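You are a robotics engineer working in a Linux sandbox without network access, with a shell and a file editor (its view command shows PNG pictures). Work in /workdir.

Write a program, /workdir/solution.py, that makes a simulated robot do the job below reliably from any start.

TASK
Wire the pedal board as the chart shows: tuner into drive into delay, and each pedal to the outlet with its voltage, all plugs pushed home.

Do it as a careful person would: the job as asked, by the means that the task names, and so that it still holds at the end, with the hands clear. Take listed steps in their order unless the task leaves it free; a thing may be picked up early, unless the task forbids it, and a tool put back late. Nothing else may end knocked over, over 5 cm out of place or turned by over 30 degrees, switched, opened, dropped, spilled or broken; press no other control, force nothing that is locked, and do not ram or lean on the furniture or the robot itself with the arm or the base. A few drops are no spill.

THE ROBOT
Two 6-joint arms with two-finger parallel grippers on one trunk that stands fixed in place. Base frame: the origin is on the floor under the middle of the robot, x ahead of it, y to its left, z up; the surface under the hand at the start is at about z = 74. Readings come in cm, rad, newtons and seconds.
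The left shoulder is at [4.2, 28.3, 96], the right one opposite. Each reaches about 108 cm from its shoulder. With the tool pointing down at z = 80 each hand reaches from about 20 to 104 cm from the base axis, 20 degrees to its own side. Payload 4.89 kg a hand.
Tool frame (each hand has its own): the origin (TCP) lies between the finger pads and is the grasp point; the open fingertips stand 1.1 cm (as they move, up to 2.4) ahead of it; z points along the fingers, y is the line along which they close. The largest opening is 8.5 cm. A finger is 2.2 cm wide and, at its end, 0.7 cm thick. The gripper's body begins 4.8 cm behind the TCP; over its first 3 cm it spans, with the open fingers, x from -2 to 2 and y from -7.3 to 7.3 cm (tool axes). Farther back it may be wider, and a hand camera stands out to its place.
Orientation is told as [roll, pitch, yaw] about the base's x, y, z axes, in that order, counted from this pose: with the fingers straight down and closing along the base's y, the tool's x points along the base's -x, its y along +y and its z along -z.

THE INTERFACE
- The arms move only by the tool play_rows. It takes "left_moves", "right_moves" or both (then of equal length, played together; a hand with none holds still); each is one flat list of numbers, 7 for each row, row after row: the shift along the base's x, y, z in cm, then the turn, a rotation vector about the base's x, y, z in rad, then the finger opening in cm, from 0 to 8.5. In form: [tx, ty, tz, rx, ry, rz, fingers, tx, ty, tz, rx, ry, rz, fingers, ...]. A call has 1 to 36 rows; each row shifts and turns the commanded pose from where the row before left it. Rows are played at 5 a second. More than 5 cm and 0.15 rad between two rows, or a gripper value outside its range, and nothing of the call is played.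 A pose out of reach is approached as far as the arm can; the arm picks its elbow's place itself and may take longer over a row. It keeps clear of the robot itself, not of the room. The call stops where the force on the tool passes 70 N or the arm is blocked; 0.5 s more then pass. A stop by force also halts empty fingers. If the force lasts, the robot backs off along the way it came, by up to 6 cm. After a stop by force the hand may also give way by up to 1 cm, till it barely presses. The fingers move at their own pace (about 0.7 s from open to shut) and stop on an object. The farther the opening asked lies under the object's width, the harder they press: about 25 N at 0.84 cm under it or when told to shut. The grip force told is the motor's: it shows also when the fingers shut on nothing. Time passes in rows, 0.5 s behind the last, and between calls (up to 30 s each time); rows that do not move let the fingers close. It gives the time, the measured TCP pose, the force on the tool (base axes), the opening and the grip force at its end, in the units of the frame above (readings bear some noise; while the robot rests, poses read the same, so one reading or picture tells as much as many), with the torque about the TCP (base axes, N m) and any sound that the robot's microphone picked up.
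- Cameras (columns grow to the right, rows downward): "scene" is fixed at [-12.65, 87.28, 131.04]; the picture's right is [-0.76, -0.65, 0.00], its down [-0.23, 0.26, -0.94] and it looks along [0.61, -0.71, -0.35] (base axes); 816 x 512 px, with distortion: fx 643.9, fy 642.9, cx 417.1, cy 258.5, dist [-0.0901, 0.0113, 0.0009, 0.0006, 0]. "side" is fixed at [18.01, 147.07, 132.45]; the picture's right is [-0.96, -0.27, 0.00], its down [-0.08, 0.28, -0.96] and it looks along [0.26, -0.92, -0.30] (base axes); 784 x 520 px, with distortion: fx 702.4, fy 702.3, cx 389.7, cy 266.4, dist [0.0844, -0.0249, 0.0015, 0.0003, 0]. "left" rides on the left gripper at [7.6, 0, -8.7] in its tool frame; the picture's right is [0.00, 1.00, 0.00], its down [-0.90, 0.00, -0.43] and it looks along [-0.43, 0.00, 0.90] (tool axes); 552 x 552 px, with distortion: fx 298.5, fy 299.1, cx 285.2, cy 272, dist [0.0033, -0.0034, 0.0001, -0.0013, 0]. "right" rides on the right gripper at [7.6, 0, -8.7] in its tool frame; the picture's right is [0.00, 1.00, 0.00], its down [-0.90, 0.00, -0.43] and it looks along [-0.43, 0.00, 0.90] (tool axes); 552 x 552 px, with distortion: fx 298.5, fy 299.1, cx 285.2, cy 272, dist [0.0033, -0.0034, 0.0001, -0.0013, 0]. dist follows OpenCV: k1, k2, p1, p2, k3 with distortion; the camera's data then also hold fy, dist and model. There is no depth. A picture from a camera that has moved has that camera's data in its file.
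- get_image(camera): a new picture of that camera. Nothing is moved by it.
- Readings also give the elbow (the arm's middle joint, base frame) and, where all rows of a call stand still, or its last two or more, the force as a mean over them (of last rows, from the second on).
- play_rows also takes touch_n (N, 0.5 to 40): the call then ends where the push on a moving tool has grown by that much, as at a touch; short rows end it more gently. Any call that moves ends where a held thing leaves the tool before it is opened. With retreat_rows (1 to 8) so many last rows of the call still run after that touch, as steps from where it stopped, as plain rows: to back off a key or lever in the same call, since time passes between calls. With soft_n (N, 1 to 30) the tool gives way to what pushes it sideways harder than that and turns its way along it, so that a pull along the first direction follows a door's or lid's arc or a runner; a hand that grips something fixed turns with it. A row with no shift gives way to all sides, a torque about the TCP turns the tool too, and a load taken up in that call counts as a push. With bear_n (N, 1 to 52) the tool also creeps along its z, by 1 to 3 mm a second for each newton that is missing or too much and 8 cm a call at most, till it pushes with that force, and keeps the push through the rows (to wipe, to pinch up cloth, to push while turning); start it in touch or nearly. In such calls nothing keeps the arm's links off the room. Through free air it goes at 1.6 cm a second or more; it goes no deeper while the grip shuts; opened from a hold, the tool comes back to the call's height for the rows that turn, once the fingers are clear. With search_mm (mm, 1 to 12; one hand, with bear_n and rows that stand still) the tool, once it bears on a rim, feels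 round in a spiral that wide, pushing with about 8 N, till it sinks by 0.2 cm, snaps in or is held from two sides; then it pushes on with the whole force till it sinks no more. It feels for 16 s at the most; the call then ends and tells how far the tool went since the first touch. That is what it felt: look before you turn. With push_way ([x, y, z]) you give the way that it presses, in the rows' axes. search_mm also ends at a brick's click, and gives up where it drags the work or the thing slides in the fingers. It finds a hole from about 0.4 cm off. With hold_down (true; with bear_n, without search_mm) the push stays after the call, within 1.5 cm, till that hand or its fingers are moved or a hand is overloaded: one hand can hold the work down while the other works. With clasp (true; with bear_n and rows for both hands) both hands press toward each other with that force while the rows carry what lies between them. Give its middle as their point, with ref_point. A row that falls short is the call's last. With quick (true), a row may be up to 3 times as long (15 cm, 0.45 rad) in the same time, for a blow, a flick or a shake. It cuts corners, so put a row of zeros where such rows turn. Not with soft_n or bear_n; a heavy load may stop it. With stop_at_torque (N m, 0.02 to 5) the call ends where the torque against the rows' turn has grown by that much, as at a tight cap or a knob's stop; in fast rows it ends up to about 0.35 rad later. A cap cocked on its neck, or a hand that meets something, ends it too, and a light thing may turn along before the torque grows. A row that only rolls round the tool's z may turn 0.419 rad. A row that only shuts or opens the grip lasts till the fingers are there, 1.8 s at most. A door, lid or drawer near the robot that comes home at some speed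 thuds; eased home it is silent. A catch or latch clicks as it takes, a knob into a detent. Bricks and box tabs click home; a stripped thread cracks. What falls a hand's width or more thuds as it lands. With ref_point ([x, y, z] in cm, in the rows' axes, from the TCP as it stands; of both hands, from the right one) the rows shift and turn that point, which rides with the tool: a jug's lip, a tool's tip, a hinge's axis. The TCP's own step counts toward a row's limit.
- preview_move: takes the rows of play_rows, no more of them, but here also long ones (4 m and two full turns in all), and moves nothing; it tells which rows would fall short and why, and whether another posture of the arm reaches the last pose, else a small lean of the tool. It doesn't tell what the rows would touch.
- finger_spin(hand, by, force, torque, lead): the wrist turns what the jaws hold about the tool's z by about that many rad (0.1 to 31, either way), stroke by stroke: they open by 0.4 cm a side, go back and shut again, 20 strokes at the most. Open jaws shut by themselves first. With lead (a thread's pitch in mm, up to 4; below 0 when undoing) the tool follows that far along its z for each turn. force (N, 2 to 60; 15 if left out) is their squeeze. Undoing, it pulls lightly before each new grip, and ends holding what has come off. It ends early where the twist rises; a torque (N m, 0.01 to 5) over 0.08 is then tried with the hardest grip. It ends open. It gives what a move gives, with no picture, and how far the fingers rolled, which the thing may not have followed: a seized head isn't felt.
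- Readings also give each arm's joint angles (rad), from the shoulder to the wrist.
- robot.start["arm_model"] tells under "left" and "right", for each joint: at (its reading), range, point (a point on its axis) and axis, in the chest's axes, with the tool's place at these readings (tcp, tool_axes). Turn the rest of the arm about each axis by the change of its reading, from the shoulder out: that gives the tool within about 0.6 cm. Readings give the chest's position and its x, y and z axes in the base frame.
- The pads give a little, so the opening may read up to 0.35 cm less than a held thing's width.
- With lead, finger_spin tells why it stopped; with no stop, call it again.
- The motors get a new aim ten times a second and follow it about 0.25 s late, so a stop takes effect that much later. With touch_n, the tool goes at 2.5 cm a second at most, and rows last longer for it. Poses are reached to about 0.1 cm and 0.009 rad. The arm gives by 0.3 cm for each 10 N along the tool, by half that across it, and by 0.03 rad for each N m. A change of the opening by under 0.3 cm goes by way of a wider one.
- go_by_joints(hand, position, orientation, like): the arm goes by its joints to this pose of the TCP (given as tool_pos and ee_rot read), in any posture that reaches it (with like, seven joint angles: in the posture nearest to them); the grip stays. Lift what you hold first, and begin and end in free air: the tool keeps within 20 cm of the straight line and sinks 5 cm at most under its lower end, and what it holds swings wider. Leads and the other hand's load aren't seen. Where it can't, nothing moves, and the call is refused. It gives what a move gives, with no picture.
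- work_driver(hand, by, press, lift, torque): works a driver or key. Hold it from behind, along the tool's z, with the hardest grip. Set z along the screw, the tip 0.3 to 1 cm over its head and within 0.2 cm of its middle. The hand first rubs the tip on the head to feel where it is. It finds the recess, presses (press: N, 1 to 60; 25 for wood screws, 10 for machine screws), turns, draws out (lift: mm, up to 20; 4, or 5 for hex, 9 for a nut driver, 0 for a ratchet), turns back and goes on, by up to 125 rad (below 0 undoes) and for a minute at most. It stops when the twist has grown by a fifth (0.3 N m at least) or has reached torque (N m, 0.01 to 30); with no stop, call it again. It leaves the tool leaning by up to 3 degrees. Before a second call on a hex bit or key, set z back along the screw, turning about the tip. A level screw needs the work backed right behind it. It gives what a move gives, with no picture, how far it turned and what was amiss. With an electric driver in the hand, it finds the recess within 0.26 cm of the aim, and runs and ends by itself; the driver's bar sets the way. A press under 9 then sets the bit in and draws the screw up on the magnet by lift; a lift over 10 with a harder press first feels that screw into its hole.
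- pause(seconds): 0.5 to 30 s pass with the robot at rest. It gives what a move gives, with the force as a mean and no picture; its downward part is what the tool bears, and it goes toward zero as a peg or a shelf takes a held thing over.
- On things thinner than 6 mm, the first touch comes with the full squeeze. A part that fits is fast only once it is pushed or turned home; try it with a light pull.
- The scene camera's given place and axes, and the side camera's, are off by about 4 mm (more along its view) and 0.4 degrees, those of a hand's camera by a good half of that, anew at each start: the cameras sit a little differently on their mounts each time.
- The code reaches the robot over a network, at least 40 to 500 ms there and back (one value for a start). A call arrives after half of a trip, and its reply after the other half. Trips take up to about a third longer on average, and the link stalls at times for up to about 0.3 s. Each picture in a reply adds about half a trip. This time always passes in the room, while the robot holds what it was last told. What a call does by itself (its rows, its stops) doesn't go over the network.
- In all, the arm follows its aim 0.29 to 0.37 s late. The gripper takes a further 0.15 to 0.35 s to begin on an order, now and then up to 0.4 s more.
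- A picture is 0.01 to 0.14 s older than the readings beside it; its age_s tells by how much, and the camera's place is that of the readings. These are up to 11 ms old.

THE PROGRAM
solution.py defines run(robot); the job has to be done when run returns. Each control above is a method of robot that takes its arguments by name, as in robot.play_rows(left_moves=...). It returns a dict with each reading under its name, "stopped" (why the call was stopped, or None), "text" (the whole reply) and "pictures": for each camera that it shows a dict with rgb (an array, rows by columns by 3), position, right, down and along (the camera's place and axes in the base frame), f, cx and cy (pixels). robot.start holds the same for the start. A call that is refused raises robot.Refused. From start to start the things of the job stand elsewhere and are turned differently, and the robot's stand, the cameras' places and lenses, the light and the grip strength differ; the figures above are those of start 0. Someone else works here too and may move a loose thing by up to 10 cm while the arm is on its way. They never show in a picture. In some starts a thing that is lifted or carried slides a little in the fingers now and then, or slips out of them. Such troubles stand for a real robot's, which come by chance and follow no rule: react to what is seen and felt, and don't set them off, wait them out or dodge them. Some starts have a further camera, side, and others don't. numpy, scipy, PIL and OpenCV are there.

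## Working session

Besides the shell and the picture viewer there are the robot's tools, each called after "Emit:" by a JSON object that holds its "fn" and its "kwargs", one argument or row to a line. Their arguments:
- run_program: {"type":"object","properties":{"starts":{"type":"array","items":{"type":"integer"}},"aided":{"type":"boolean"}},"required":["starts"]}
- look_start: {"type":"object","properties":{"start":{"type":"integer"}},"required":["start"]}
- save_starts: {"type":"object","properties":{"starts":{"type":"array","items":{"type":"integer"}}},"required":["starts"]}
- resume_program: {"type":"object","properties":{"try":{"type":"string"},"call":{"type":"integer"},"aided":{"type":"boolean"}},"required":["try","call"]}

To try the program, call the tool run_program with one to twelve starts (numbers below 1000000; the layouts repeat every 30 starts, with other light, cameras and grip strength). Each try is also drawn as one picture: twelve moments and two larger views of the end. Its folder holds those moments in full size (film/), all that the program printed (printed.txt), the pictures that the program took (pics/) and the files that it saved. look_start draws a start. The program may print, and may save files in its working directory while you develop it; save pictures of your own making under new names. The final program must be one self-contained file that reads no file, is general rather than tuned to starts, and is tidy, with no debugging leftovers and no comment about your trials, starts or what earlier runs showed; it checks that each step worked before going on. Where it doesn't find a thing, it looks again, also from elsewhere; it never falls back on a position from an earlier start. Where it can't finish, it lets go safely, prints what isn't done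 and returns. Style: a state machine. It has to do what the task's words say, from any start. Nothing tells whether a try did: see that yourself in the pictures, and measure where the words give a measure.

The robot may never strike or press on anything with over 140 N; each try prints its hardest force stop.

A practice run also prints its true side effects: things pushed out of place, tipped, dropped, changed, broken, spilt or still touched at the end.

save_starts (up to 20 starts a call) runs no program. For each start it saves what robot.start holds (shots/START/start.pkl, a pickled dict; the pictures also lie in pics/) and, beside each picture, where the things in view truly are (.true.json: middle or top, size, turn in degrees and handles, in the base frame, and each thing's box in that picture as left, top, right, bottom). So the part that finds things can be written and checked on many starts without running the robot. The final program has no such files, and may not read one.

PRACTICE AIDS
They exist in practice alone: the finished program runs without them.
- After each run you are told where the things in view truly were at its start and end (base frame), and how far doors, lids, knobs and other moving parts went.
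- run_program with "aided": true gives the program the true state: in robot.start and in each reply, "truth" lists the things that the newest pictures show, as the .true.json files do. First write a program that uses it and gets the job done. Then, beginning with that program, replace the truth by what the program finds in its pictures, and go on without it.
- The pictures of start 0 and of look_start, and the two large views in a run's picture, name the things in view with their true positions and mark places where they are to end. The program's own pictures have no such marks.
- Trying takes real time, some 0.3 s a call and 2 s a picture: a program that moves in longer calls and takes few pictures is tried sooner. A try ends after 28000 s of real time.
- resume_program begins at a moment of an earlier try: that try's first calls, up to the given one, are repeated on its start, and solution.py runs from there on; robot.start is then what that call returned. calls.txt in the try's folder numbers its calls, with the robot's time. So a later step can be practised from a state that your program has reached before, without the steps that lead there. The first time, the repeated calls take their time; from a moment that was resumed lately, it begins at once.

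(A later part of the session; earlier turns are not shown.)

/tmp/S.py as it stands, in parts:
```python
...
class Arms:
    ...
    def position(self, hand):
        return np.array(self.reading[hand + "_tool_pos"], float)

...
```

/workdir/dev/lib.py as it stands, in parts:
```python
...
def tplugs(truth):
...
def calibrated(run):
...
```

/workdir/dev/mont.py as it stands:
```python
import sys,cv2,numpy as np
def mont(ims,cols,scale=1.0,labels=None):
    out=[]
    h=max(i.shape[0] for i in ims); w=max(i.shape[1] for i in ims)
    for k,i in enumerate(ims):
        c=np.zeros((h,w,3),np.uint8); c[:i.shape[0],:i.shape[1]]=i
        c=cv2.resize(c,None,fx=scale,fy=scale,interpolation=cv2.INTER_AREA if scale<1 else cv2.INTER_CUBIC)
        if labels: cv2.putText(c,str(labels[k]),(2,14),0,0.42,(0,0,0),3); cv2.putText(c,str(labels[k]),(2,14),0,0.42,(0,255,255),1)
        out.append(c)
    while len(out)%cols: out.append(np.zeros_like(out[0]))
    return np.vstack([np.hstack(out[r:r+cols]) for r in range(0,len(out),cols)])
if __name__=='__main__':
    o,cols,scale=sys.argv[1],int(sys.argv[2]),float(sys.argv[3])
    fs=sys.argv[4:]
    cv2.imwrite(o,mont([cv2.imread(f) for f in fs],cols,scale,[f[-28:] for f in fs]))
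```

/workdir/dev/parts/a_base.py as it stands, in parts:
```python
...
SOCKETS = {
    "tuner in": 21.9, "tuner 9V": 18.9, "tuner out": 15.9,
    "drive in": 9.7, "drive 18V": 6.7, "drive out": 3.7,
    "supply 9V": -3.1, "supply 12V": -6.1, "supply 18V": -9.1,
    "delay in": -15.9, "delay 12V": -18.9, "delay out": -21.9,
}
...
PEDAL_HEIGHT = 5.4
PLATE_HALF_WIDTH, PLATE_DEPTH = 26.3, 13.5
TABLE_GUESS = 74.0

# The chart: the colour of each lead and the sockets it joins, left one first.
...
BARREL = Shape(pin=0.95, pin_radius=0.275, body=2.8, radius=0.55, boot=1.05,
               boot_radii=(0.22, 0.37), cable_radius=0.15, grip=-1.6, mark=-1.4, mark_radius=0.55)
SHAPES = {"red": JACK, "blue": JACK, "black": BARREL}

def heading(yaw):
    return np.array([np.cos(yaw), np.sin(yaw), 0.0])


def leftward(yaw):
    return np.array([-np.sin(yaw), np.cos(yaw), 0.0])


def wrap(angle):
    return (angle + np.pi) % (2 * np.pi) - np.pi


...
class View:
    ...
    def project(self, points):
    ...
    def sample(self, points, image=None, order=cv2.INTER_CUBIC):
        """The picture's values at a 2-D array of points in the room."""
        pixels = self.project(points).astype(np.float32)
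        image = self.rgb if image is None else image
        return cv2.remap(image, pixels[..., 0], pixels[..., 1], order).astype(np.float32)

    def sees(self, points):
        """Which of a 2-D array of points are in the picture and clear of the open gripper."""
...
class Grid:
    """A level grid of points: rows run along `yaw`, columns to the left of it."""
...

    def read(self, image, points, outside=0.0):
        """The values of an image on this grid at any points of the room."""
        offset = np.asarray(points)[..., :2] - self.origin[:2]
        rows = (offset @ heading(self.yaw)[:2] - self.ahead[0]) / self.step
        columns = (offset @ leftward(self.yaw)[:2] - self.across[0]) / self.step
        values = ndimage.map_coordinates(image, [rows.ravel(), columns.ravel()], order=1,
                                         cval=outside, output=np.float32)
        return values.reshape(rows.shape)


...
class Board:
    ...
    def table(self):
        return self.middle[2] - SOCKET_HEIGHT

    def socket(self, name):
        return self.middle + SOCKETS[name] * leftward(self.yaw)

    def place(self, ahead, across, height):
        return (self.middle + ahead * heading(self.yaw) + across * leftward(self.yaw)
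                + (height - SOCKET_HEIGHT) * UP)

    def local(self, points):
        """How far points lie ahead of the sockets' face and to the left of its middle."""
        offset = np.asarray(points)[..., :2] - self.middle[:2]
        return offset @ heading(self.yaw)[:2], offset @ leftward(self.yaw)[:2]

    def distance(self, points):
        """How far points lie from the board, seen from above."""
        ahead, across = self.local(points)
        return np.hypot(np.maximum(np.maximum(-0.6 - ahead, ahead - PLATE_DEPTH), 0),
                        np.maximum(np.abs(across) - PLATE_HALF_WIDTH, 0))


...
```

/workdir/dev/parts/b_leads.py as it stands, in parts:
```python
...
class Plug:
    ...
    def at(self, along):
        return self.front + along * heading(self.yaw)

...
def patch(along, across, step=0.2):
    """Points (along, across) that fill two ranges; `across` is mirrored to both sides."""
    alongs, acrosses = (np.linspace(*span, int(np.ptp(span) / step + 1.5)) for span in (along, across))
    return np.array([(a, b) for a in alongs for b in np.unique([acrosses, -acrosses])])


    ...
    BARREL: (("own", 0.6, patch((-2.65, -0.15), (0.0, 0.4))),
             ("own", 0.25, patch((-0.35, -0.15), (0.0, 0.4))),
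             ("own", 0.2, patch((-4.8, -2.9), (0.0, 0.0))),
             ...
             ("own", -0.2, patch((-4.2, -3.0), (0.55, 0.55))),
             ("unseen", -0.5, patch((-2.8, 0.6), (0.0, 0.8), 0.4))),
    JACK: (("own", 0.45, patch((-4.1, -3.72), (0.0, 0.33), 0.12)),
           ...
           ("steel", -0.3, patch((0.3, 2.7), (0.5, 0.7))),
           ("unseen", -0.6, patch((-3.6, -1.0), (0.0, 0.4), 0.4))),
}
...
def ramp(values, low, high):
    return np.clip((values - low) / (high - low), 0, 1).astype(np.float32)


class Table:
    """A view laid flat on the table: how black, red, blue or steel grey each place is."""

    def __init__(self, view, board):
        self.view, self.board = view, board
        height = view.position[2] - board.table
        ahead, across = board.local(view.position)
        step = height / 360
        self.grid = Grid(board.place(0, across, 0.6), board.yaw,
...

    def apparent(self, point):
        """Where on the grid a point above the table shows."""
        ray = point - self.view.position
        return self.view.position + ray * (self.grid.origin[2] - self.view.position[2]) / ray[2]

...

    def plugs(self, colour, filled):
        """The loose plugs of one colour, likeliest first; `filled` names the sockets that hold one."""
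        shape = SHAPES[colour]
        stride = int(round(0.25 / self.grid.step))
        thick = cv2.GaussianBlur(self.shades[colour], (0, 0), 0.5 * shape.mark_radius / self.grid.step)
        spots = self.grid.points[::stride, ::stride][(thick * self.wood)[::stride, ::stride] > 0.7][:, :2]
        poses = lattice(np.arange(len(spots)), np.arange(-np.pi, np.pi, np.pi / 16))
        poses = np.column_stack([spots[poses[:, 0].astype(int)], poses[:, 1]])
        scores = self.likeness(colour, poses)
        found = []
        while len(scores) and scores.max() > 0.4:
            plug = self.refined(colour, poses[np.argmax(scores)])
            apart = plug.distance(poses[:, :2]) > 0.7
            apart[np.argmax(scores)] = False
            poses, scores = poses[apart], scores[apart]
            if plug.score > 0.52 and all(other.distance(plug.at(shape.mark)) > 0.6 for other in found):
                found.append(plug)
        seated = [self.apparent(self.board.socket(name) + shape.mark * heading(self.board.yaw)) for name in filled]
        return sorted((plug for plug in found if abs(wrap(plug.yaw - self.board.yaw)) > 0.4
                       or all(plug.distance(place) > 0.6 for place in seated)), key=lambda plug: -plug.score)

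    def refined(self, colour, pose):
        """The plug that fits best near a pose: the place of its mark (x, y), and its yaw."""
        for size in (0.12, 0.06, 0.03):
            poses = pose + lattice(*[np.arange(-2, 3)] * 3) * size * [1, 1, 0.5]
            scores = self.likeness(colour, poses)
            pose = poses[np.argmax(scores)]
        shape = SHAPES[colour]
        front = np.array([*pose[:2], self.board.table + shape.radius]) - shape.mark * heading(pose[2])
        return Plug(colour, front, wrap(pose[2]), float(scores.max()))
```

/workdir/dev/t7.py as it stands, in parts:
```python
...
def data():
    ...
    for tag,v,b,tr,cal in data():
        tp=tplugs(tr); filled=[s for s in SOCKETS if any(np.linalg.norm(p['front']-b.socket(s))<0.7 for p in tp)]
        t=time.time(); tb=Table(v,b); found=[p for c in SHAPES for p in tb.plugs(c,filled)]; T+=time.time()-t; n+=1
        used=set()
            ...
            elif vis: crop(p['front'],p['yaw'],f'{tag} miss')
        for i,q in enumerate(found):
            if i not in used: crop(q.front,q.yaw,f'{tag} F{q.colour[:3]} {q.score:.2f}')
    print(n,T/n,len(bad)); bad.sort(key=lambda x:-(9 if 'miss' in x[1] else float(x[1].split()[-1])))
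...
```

View /workdir/dev/m1.png

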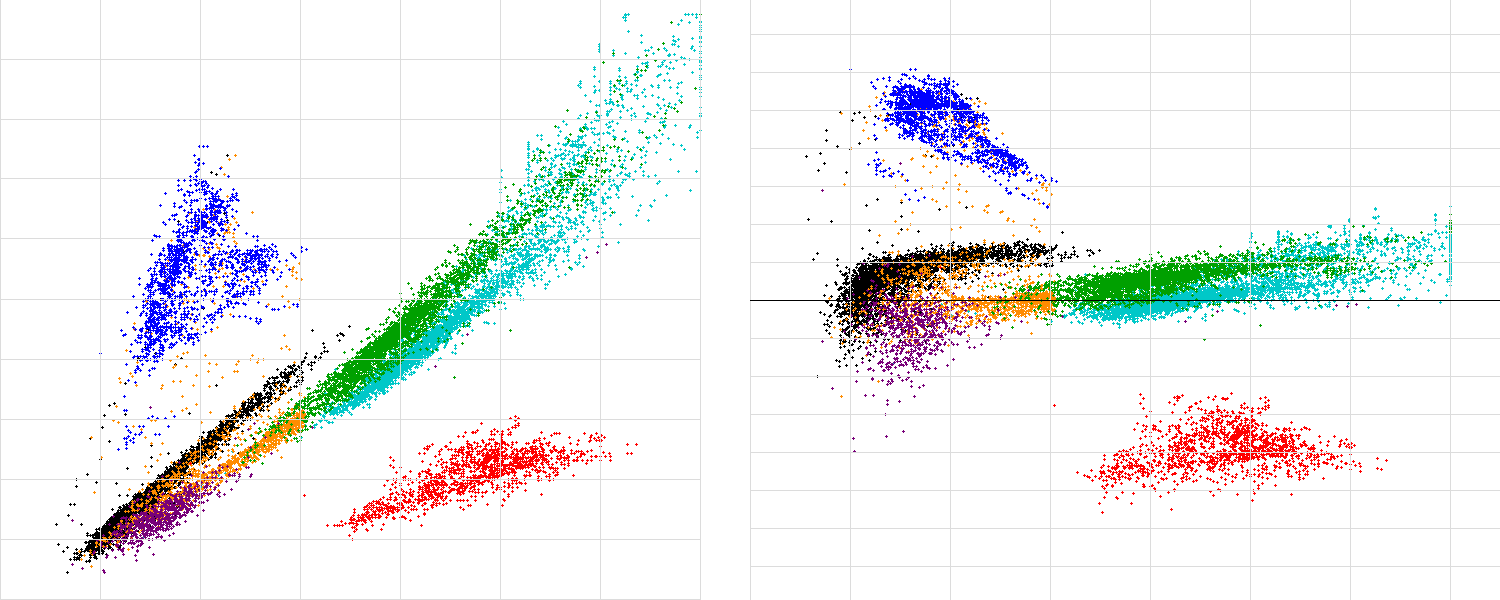

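```bash
cd /workdir; python3 - <<'E'
s=open('dev/parts/b_leads.py').read()
a=s.index('class Table:'); b=s.index('    def apparent(')
s=s[:a]+'''def shades_of(rgb, ground):
    """How black, red, blue or steel grey pixels are, against the colour of the table around them."""
    red, _, blue = np.moveaxis((rgb + 4) / (ground + 4.0), -1, 0)
    cool = (blue - red) / (blue + red)
    shades = {"red": ramp(-cool, 0.1, 0.3) * ramp(red, 0.4, 0.6),
              "blue": ramp(cool, 0.17, 0.33) * ramp(blue, 0.3, 0.5)}
    shades["coloured"] = cv2.dilate(np.maximum(shades["red"], shades["blue"]), np.ones((3, 3)))
    shades["black"] = ramp(1 - red + 1.5 * np.clip(cool, 0, 0.13), 0.33, 0.65) * (1 - shades["coloured"])
    shades["steel"] = ramp(cool, 0.01, 0.08) * (1 - np.maximum(shades["coloured"], shades["black"]))
    return shades


class Table:
    """A view laid flat on the table. `filled` gives the colour of the plug in each socket."""

    def __init__(self, view, board, filled):
        self.view, self.board, self.filled = view, board, filled
        height = view.position[2] - board.table
        ahead, across = board.local(view.position)
        self.grid = Grid(board.place(0, across, 0.6), board.yaw,
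                         (ahead - 0.8 * height, min(ahead + 1.2 * height, PLATE_DEPTH)), (-height, height),
                         height / 360)
        points = self.grid.points
        self.seen = view.sees(points)
        for level in (0.0, 0.5 * PEDAL_HEIGHT, PEDAL_HEIGHT):
            self.seen &= board.distance(points + (view.position - points) * level / height) > 0
        for name, colour in filled.items():
            shape = SHAPES[colour]
            ends = [self.apparent(board.socket(name) + along * heading(board.yaw)) for along in (0, shape.tail)]
            self.seen &= self.grid.drawn(ends, 1.3 * shape.radius + 0.15) == 0
        rgb = np.clip(view.sample(points), 0, 255)
        usual = np.percentile(rgb[self.seen], 70, axis=0)
        ground = cv2.medianBlur(np.uint8(np.where(self.seen[..., None], rgb, usual)),
                                int(2.5 / self.grid.step) * 2 + 1)
        self.shades = {name: shade * self.seen for name, shade in shades_of(rgb, ground).items()}
        self.shades["unseen"] = np.float32(~self.seen)
        self.wood = self.seen & (ground.max(axis=2) > 0.5 * usual.max())

'''+s[b:]
s=s.replace('''    def plugs(self, colour, filled):
        """The loose plugs of one colour, likeliest first; `filled` names the sockets that hold one."""''','''    def plugs(self, colour):
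        """The loose plugs of one colour, likeliest first."""''')
a=s.index('        seated = [self.apparent'); b=s.index('    def refined(')
s=s[:a]+'''        return sorted(found, key=lambda plug: -plug.score)

'''+s[b:]
s=s.replace('[::stride, ::stride] > 0.7]','[::stride, ::stride] > 0.5]')
s=s.replace('''             ("own", 0.25, patch((-0.35, -0.15), (0.0, 0.4))),''','''             ("coloured", 0.35, patch((-2.65, -0.15), (0.0, 0.4))),
             ("own", 0.25, patch((-0.35, -0.15), (0.0, 0.4))),''')
open('dev/parts/b_leads.py','w').write(s)
s=open('dev/parts/a_base.py').read()
a=s.index('    def read(self, image'); b=s.index('# ----',a)
s=s[:a]+'''    def cells(self, points):
        """The column and row on this grid of any points of the room."""
        offset = np.asarray(points)[..., :2] - self.origin[:2]
        return np.stack([offset @ leftward(self.yaw)[:2] - self.across[0],
                         offset @ heading(self.yaw)[:2] - self.ahead[0]], axis=-1) / self.step

    def read(self, image, points, outside=0.0):
        """The values of an image on this grid at any points of the room."""
        cells = self.cells(points)
        values = ndimage.map_coordinates(image, cells.reshape(-1, 2).T[::-1], order=1, cval=outside,
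                                         output=np.float32)
        return values.reshape(cells.shape[:-1])

    def drawn(self, line, radius):
        """An image on this grid that is 1 within `radius` of a line of points, else 0."""
        image = np.zeros(self.points.shape[:2], np.uint8)
        cv2.polylines(image, [np.int32(np.round(self.cells(line)))], False, 1, max(1, round(2 * radius / self.step)))
        return np.float32(image)


'''+s[b:]
open('dev/parts/a_base.py','w').write(s)
s=open('dev/t7.py').read()
s=s.replace("filled=[s for s in SOCKETS if any(np.linalg.norm(p['front']-b.socket(s))<0.7 for p in tp)]","filled={s:p['col'] for s in SOCKETS for p in tp if np.linalg.norm(p['front']-b.socket(s))<0.7}").replace("Table(v,b)","Table(v,b,filled)").replace("tb.plugs(c,filled)","tb.plugs(c)")
s=s.replace("        for i,q in enumerate(found):\n            if i not in used:","        for i,q in enumerate(found):\n            if i not in used and not (tag[0]=='s' and q.score>0.85):")
open('dev/t7.py','w').write(s)
E
export OMP_NUM_THREADS=1 OPENBLAS_NUM_THREADS=1; time python3 dev/t7.py
```

```text
145 1.2178156638967579 202
jack,close (True, np.False_) 48 [ 0.09 -0.03 -0.09] [0.1  0.08 1.07] [0.3  0.23 2.55]
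jack,close (False, np.False_) 115 [-0.02 -0.01  0.37] [0.12 0.12 1.98] [0.83 0.41 9.03]
jack,close (True, np.True_) 34 [-0.01 -0.04 -0.19] [0.09 0.09 0.82] [0.23 0.26 2.95]
jack,close (False, np.True_) 56 [ 0.04 -0.02  0.15] [0.14 0.1  2.07] [0.89 0.37 7.16]
black 297 [0.62 0.77 0.85 1.   1.04]
red 86 [0.74 0.75 0.78 0.89 0.98]
blue 97 [0.65 0.75 0.78 0.87 0.95]
real	3m1.810s
user	2m22.568s
sys	0m35.957s
```

View /workdir/dev/m1.png

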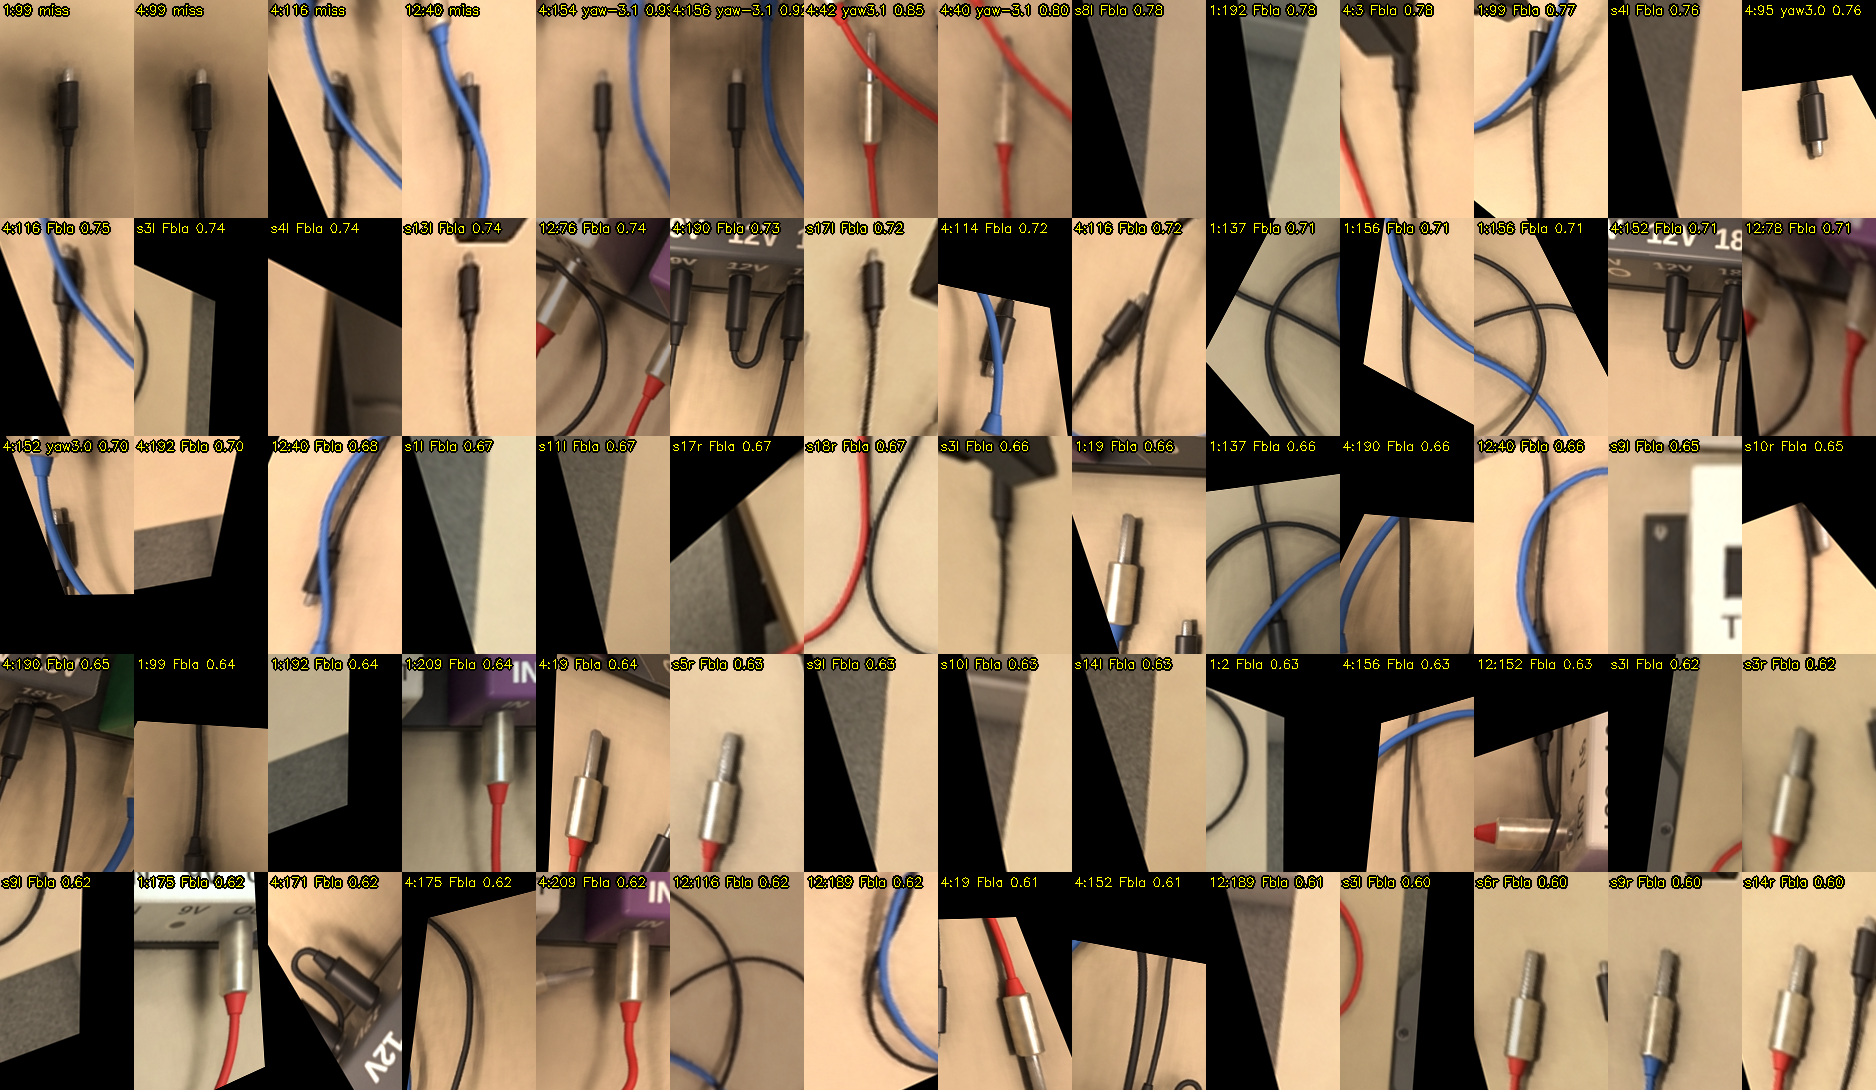

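```bash
cd /workdir; python3 - <<'E'
s=open('dev/parts/b_leads.py').read()
s=s.replace('''        self.seen = view.sees(points)
''','''        in_view = view.sees(points)
        self.seen = in_view.copy()
''')
s=s.replace('''        self.shades["unseen"] = np.float32(~self.seen)
        self.wood = self.seen & (ground.max(axis=2) > 0.5 * usual.max())
''','''        self.shades["out of view"] = np.float32(~in_view)
''')
s=s.replace('''("unseen", -0.5, patch((-2.8, 0.6), (0.0, 0.8), 0.4))''','''("out of view", -0.8, patch((-3.5, 1.0), (0.0, 2.0), 0.7))''')
s=s.replace('''("unseen", -0.6, patch((-3.6, -1.0), (0.0, 0.4), 0.4))''','''("out of view", -0.6, patch((-3.6, -1.0), (0.0, 0.4), 0.4))''')
s=s.replace('''        spots = self.grid.points[::stride, ::stride][(thick * self.wood)[::stride, ::stride] > 0.5][:, :2]
''','''        thick[self.grid.ahead < -TABLE_FRONT] = 0
        spots = self.grid.points[::stride, ::stride][thick[::stride, ::stride] > 0.6][:, :2]
''')
s=s.replace("plug.score > 0.52","plug.score > 0.58").replace("scores.max() > 0.4:","scores.max() > 0.45:")
s+='''
    def strands(self, colour, start, yaw, length):
        """Follow a cable from `start`, keeping the many likeliest smooth paths.

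        Returns, for each step of the way, the paths' ends (x, y, yaw, bend), their scores and
        the indices of the paths that they continue.
        """
        other = np.maximum(self.shades["coloured" if colour == "black" else "black"], ~self.seen)
        own = self.shades[colour]
        evidence = cv2.GaussianBlur(np.maximum(own, 0.55 * other), (0, 0), 0.08 / self.grid.step)
        evidence -= 0.3 * cv2.GaussianBlur(own, (0, 0), 0.6 / self.grid.step)
        ends, scores, steps = np.array([[*start[:2], yaw, 0.0]]), np.zeros(1), []
        changes = np.array([0.0, -0.04, 0.04, -0.12, 0.12])
        for _ in range(int(length / TRACE_STEP)):
            parents = np.repeat(np.arange(len(ends)), len(changes))
            change = np.tile(changes, len(ends))
            bends = ends[parents, 3] + change
            yaws = ends[parents, 2] + bends
            places = ends[parents, :2] + TRACE_STEP * np.column_stack([np.cos(yaws), np.sin(yaws)])
            scores = scores[parents] + self.grid.read(evidence, places, 0.5) - 12 * change ** 2 - 3 * bends ** 2
            order = np.argsort(-scores)
            cells = np.round(np.column_stack([places / 0.2, yaws / 0.1, bends / 0.08])).astype(np.int64)
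            _, first = np.unique(cells[order] @ [1 << 36, 1 << 24, 1 << 12, 1], return_index=True)
            keep = order[np.sort(first)[:1500]]
            ends, scores = np.column_stack([places, yaws, bends])[keep], scores[keep]
            steps.append((ends, scores, parents[keep]))
        return steps

    @staticmethod
    def strand(steps, index):
        """The points of the path that ends at `index` of the last of `steps`."""
        points = []
        for ends, _, parents in reversed(steps):
            points.append(ends[index, :3])
            index = parents[index]
        return np.array(points[::-1])

    def cable(self, plug, length):
        """The first stretch of a loose plug's cable, as rows of x, y and yaw."""
        return self.strand(self.strands(plug.colour, plug.at(plug.shape.tail), plug.yaw + np.pi, length), 0)

    def links(self, start, yaw, plugs):
        """How well a black cable that leaves `start` runs, at its full length, into each of `plugs`."""
        steps = self.strands("black", start, yaw, POWER_CABLE + 5)
        fits = []
        for plug in plugs:
            best = (0.0, None, 0)
            for count, (ends, scores, _) in enumerate(steps, 1):
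                surplus = abs(count * TRACE_STEP - POWER_CABLE)
                arrived = ((np.linalg.norm(ends[:, :2] - plug.at(BARREL.tail)[:2], axis=1) < 0.45)
                           & (np.abs(wrap(ends[:, 2] - plug.yaw)) < 0.5))
                if arrived.any():
                    fit = scores[arrived].max() / count - 0.0015 * surplus ** 2
                    if fit > best[0]:
                        best = (fit, self.strand(steps[:count], np.argmax(arrived)), count)
            fits.append(best)
        return fits
'''
open('dev/parts/b_leads.py','w').write(s)
s=open('dev/parts/a_base.py').read()
s=s.replace('''TABLE_GUESS = 74.0
''','''TABLE_FRONT = 30.0        # from the sockets to the table's near edge
TABLE_GUESS = 74.0
''')
s=s.replace('''SHAPES = {"red"''','''POWER_CABLE, TRACE_STEP = 32.0, 0.5
SHAPES = {"red"''')
open('dev/parts/a_base.py','w').write(s)
E
cat > dev/t9.py <<'E'
import sys; sys.path.insert(0,'/workdir/dev')
from lib import *
from t7 import data
import time
ims=[];lens=[]
for tag,v,b,tr,cal in data():
    if v.position[2]<103: continue
    tp=tplugs(tr); filled={s:p['col'] for s in SOCKETS for p in tp if np.linalg.norm(p['front']-b.socket(s))<0.7}
    tb=Table(v,b,filled); P=tb.plugs('black')
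    def lead_of(q):
        m=[p for p in tp if p['col']=='black' and np.linalg.norm((p['c']-q.at(-1.45))[:2])<1.5]
        return m[0]['lead'] if m else None
    starts=[(q.at(BARREL.tail),q.yaw+np.pi,lead_of(q),q) for q in P if lead_of(q) is not None]
    for s,c in filled.items():
        if c=='black':
            k=[p['lead'] for p in tp if np.linalg.norm(p['front']-b.socket(s))<0.7][0]
            starts.append((tb.apparent(b.socket(s)+BARREL.tail*heading(0)),np.pi,k,None))
    for st,yaw,k,q in starts:
        C=[p for p in P if p is not q]
        if k not in [lead_of(p) for p in C] or not v.sees(st[None,None]).all(): continue
        t=time.time(); F=tb.links(st,yaw,C); t=time.time()-t
        right=max(f[0] for f,p in zip(F,C) if lead_of(p)==k); wrong=max([f[0] for f,p in zip(F,C) if lead_of(p)!=k]+[0])
        best=max(F,key=lambda f:f[0]); lens.append((tag,right,wrong,best[2]*0.5,q is None,t))
        if right<wrong+0.15 or right<0.55:
            im=v.rgb[:,:,::-1].copy()
            cv2.circle(im,tuple(np.int32(v.project(st))),5,(255,0,255),2)
            for f in F:
                if f[1] is not None: cv2.polylines(im,[np.int32(v.project(np.c_[f[1][:,:2],np.full(len(f[1]),74.6)]))],False,(0,255,0) if f is best else (0,255,255),1)
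            ims.append((im[:400],f'{tag} {right:.2f} {wrong:.2f}'))
a=np.array([l[1:] for l in lens],float); print(len(a),np.percentile(a[:,0],[0,5,20,50]).round(2),np.percentile(a[:,1],[50,90,100]).round(2),a[:,4].mean())
print(sorted(a[(a[:,0]>0.55)&(a[:,3]==0),2].tolist())); print(sorted(a[a[:,3]==1,2].tolist()),a[a[:,3]==1,0].round(2))
print(len(ims))
cv2.imwrite('dev/m1.png',mont([x[0] for x in ims[:20]],5,0.68,[x[1] for x in ims[:20]]))
E
export OMP_NUM_THREADS=1 OPENBLAS_NUM_THREADS=1; time python3 dev/t9.py
```

```text
228 [0.   0.   0.   0.67] [0.   0.   0.72] 0.2127201055225573
[32.5, 33.0, 33.5, 34.0, 34.0, 34.0, 34.5, 34.5, 35.0, 35.0, 35.0, 35.0, 35.0, 35.0, 35.0, 35.0, 35.0, 35.0, 35.0, 35.0, 35.0, 35.0, 35.0, 35.0, 35.0, 35.0, 35.0, 35.0, 35.5, 35.5, 35.5, 35.5, 35.5, 35.5, 35.5, 35.5, 35.5, 35.5, 35.5, 35.5, 35.5, 35.5, 35.5, 35.5, 35.5, 35.5, 35.5, 35.5, 35.5, 35.5, 35.5, 35.5, 35.5, 35.5, 35.5, 35.5, 35.5, 35.5, 35.5, 35.5, 35.5, 35.5, 35.5, 35.5, 35.5, 35.5, 35.5, 35.5, 35.5, 35.5, 35.5, 35.5, 35.5, 35.5, 35.5, 35.5, 35.5, 35.5, 35.5, 35.5, 35.5, 35.5, 35.5, 35.5, 35.5, 35.5, 35.5, 35.5, 35.5, 35.5, 35.5, 35.5, 35.5, 35.5, 35.5, 35.5, 35.5, 35.5, 35.5, 35.5, 35.5, 35.5, 35.5, 35.5, 35.5, 35.5, 35.5, 35.5, 35.5, 35.5, 35.5, 35.5, 36.0, 36.0, 36.0, 36.0, 36.0, 36.0, 36.0, 36.0, 36.0, 36.0, 36.0, 36.0, 36.0, 36.0, 36.0, 36.0, 36.0, 36.0, 36.0, 36.0, 36.0, 36.0, 36.0, 36.0, 36.0, 36.0, 36.0, 36.0, 36.0, 36.0, 36.0, 36.0, 36.0, 36.0, 36.0, 36.0, 36.0, 36.0, 36.5, 36.5, 36.5, 37.0, 37.0]
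[0.0, 0.0, 0.0, 0.0, 0.0, 0.0, 18.0, 30.5, 35.5, 36.0, 36.0, 37.0, 37.0, 37.0] [0.   0.   0.57 0.   0.   0.   0.58 0.57 0.   0.   0.   0.67 0.53 0.64]
73
real	1m59.333s
user	1m39.124s
sys	0m19.834s
```

View /workdir/dev/m1.png

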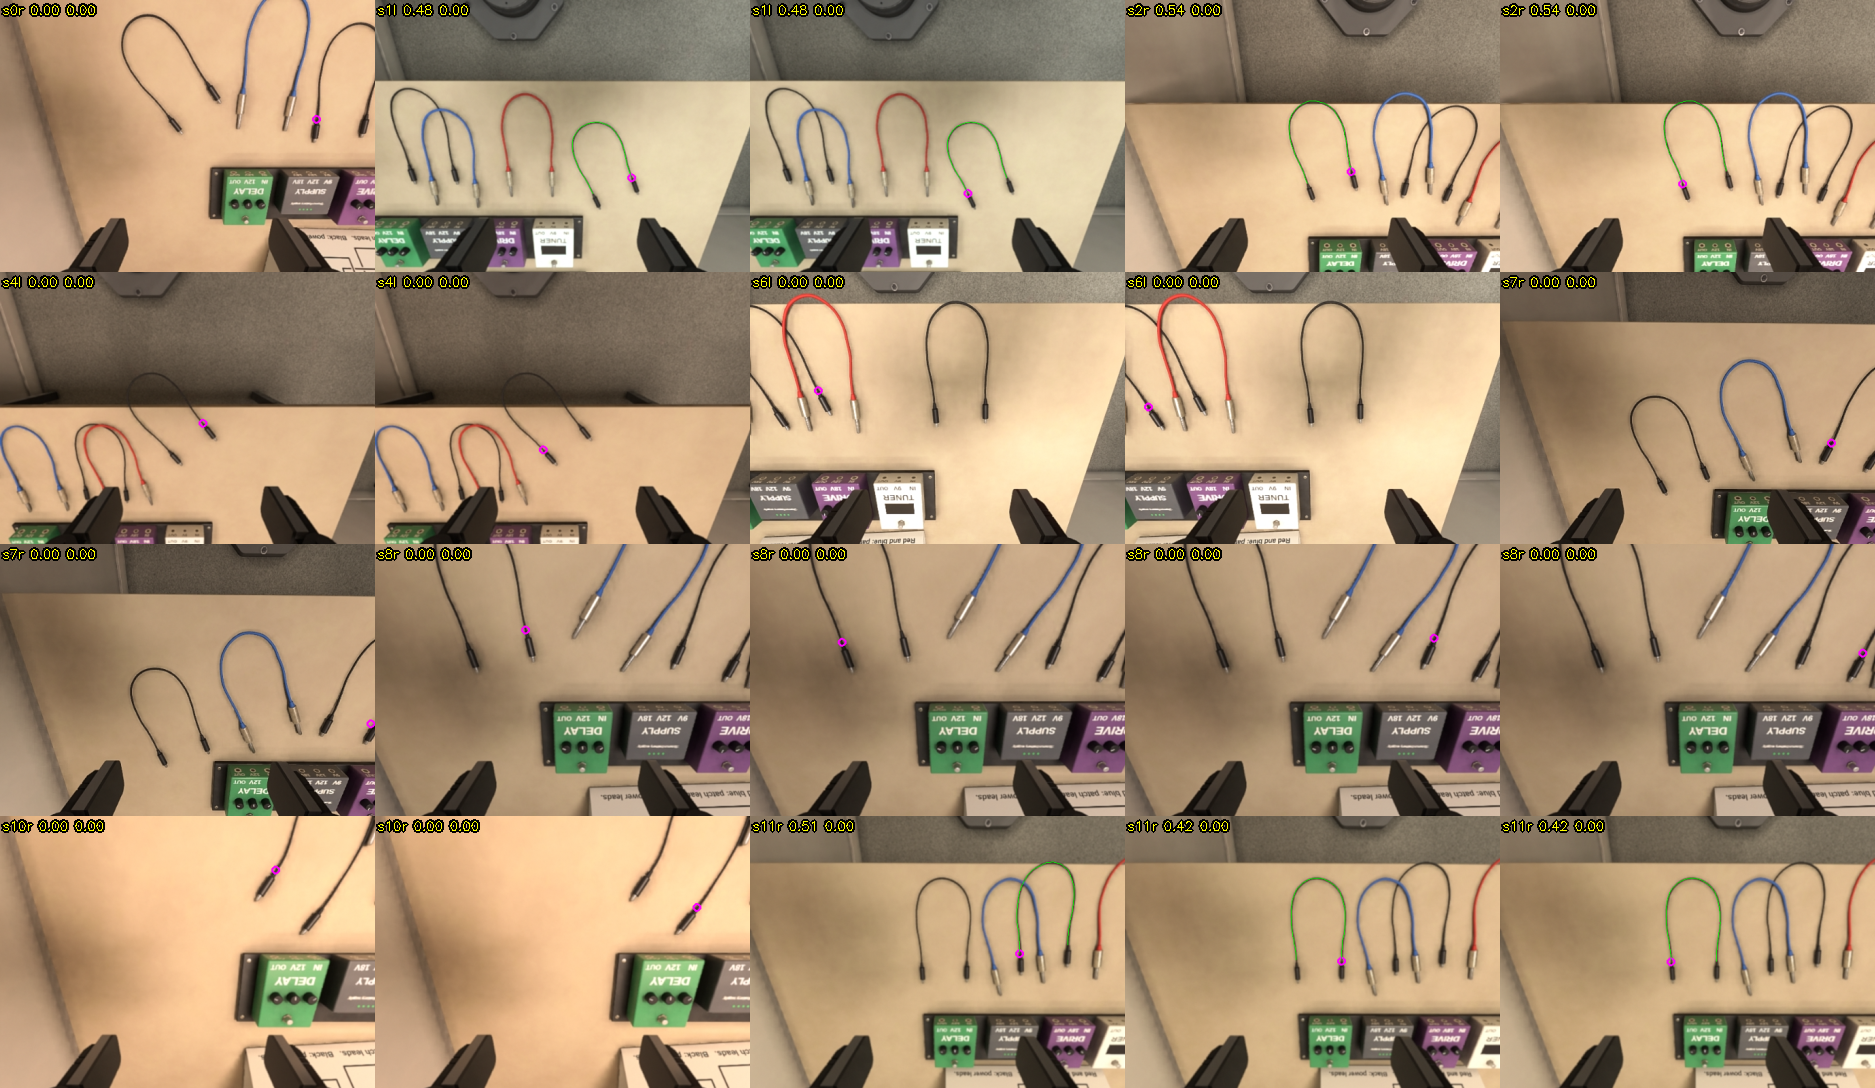

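```bash
cd /workdir; python3 - <<'E'
s=open('dev/parts/b_leads.py').read()
a=s.index('        other = np.maximum(self.shades["coloured" if'); b=s.index('        ends, scores, steps =')
s=s[:a]+'''        own, other = self.shades[colour], self.shades["coloured" if colour == "black" else "black"]
        ridge = cv2.GaussianBlur(own, (0, 0), 0.07 / self.grid.step) - 0.5 * cv2.GaussianBlur(own, (0, 0), 0.6 / self.grid.step)
        evidence = np.maximum(ramp(ridge, 0.0, 0.6), np.maximum(0.6 * other, 0.35 * ~self.seen))
'''+s[b:]
s=s.replace("self.grid.read(evidence, places, 0.5)","self.grid.read(evidence, places, 0.35)").replace("POWER_CABLE + 5)","POWER_CABLE + 6)")
open('dev/parts/b_leads.py','w').write(s)
s=open('dev/parts/a_base.py').read()
s=s.replace("POWER_CABLE, TRACE_STEP = 32.0","POWER_CABLE, TRACE_STEP = 36.0")
open('dev/parts/a_base.py','w').write(s)
s=open('dev/t9.py').read()
s=s.replace("if right<wrong+0.15 or right<0.55:","if q is None or (wrong>0.3):").replace("    if v.position[2]<103: continue","    if v.position[2]<103 or tag[0]=='s': continue").replace("print(sorted(a[(a[:,0]>0.55)&(a[:,3]==0),2].tolist())); ","")
open('dev/t9.py','w').write(s)
E
export OMP_NUM_THREADS=1 OPENBLAS_NUM_THREADS=1; time python3 dev/t9.py
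```

```text
118 [0.   0.   0.25 0.94] [0.   0.   0.91] 0.2508883415642431
[0.0, 0.0, 35.5, 36.0, 36.5, 37.0, 37.0, 37.0, 37.5, 37.5, 37.5, 37.5, 38.0, 38.0] [0.96 0.9  0.79 0.   0.94 0.95 0.91 0.84 0.94 0.   0.   0.95 0.86 0.8 ]
20
real	1m2.969s
user	0m56.659s
sys	0m5.532s
```

View /workdir/dev/m1.png

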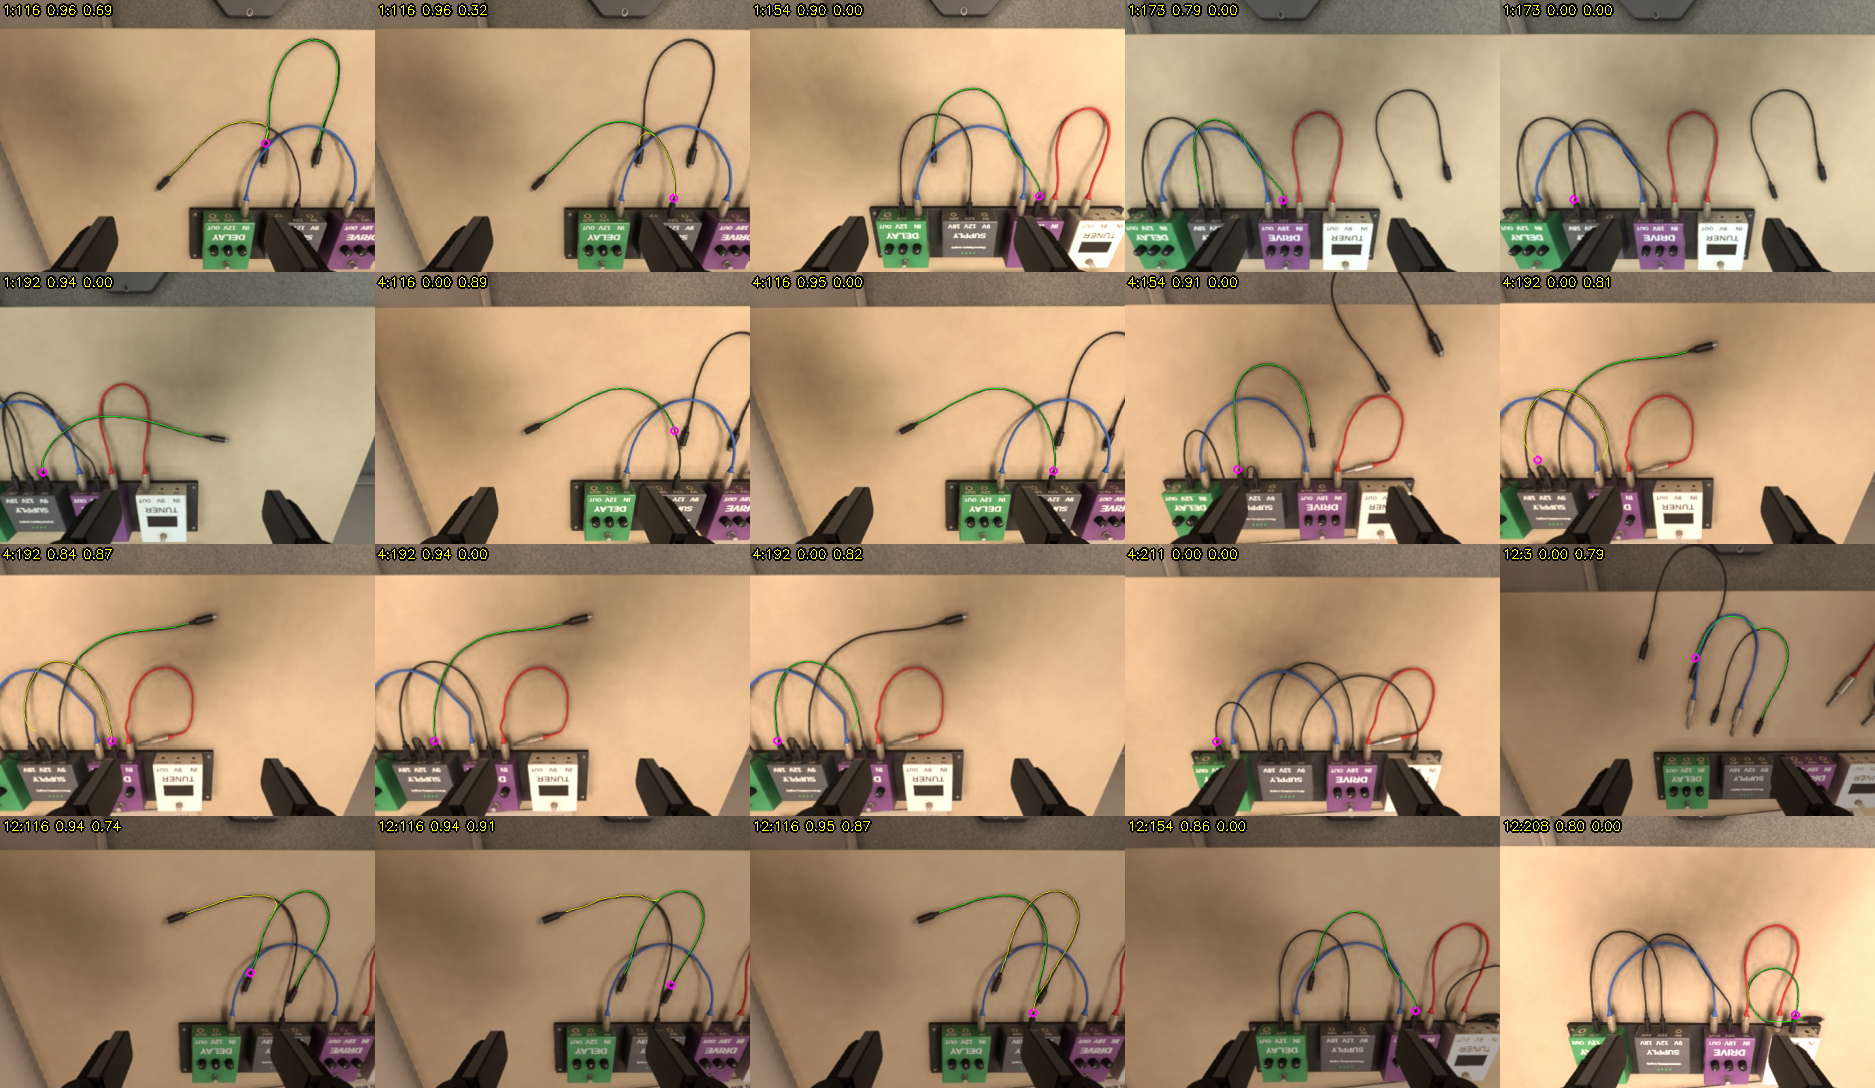

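```bash
cd /workdir; cat > dev/t10.py <<'E'
import sys; sys.path.insert(0,'/workdir/dev')
from lib import *
ims=[]
for r in ('004_start1','004_start4','004_start12'):
    V,b=calibrated(r); k=0
    for v in V:
        h=v['hand']; R=v['reading']; w=R[h+'_gripper_width']
        if w>2: continue
        tool=np.array(R[h+'_tool_pos']); z=tool[2]-74
        kind='grip' if z<3.5 else 'pre' if z<7 else 'lift'
        k+=kind=='grip'
        if k not in (1,2,3,5,7,10): continue
        im=v['view'].rgb[250:450,240:335,::-1].copy(); im=np.uint8(255*(im/255)**0.75)
        ims.append((kind,im,f"{r[9:]}:{v['n']}"))
rows=[mont([x[1] for x in ims if x[0]==k],18,1.1,[x[2] for x in ims if x[0]==k]) for k in('grip','lift','pre')]
cv2.imwrite('dev/m1.png',np.vstack(rows))
E
python3 dev/t10.py
```

```text
(no output)
```

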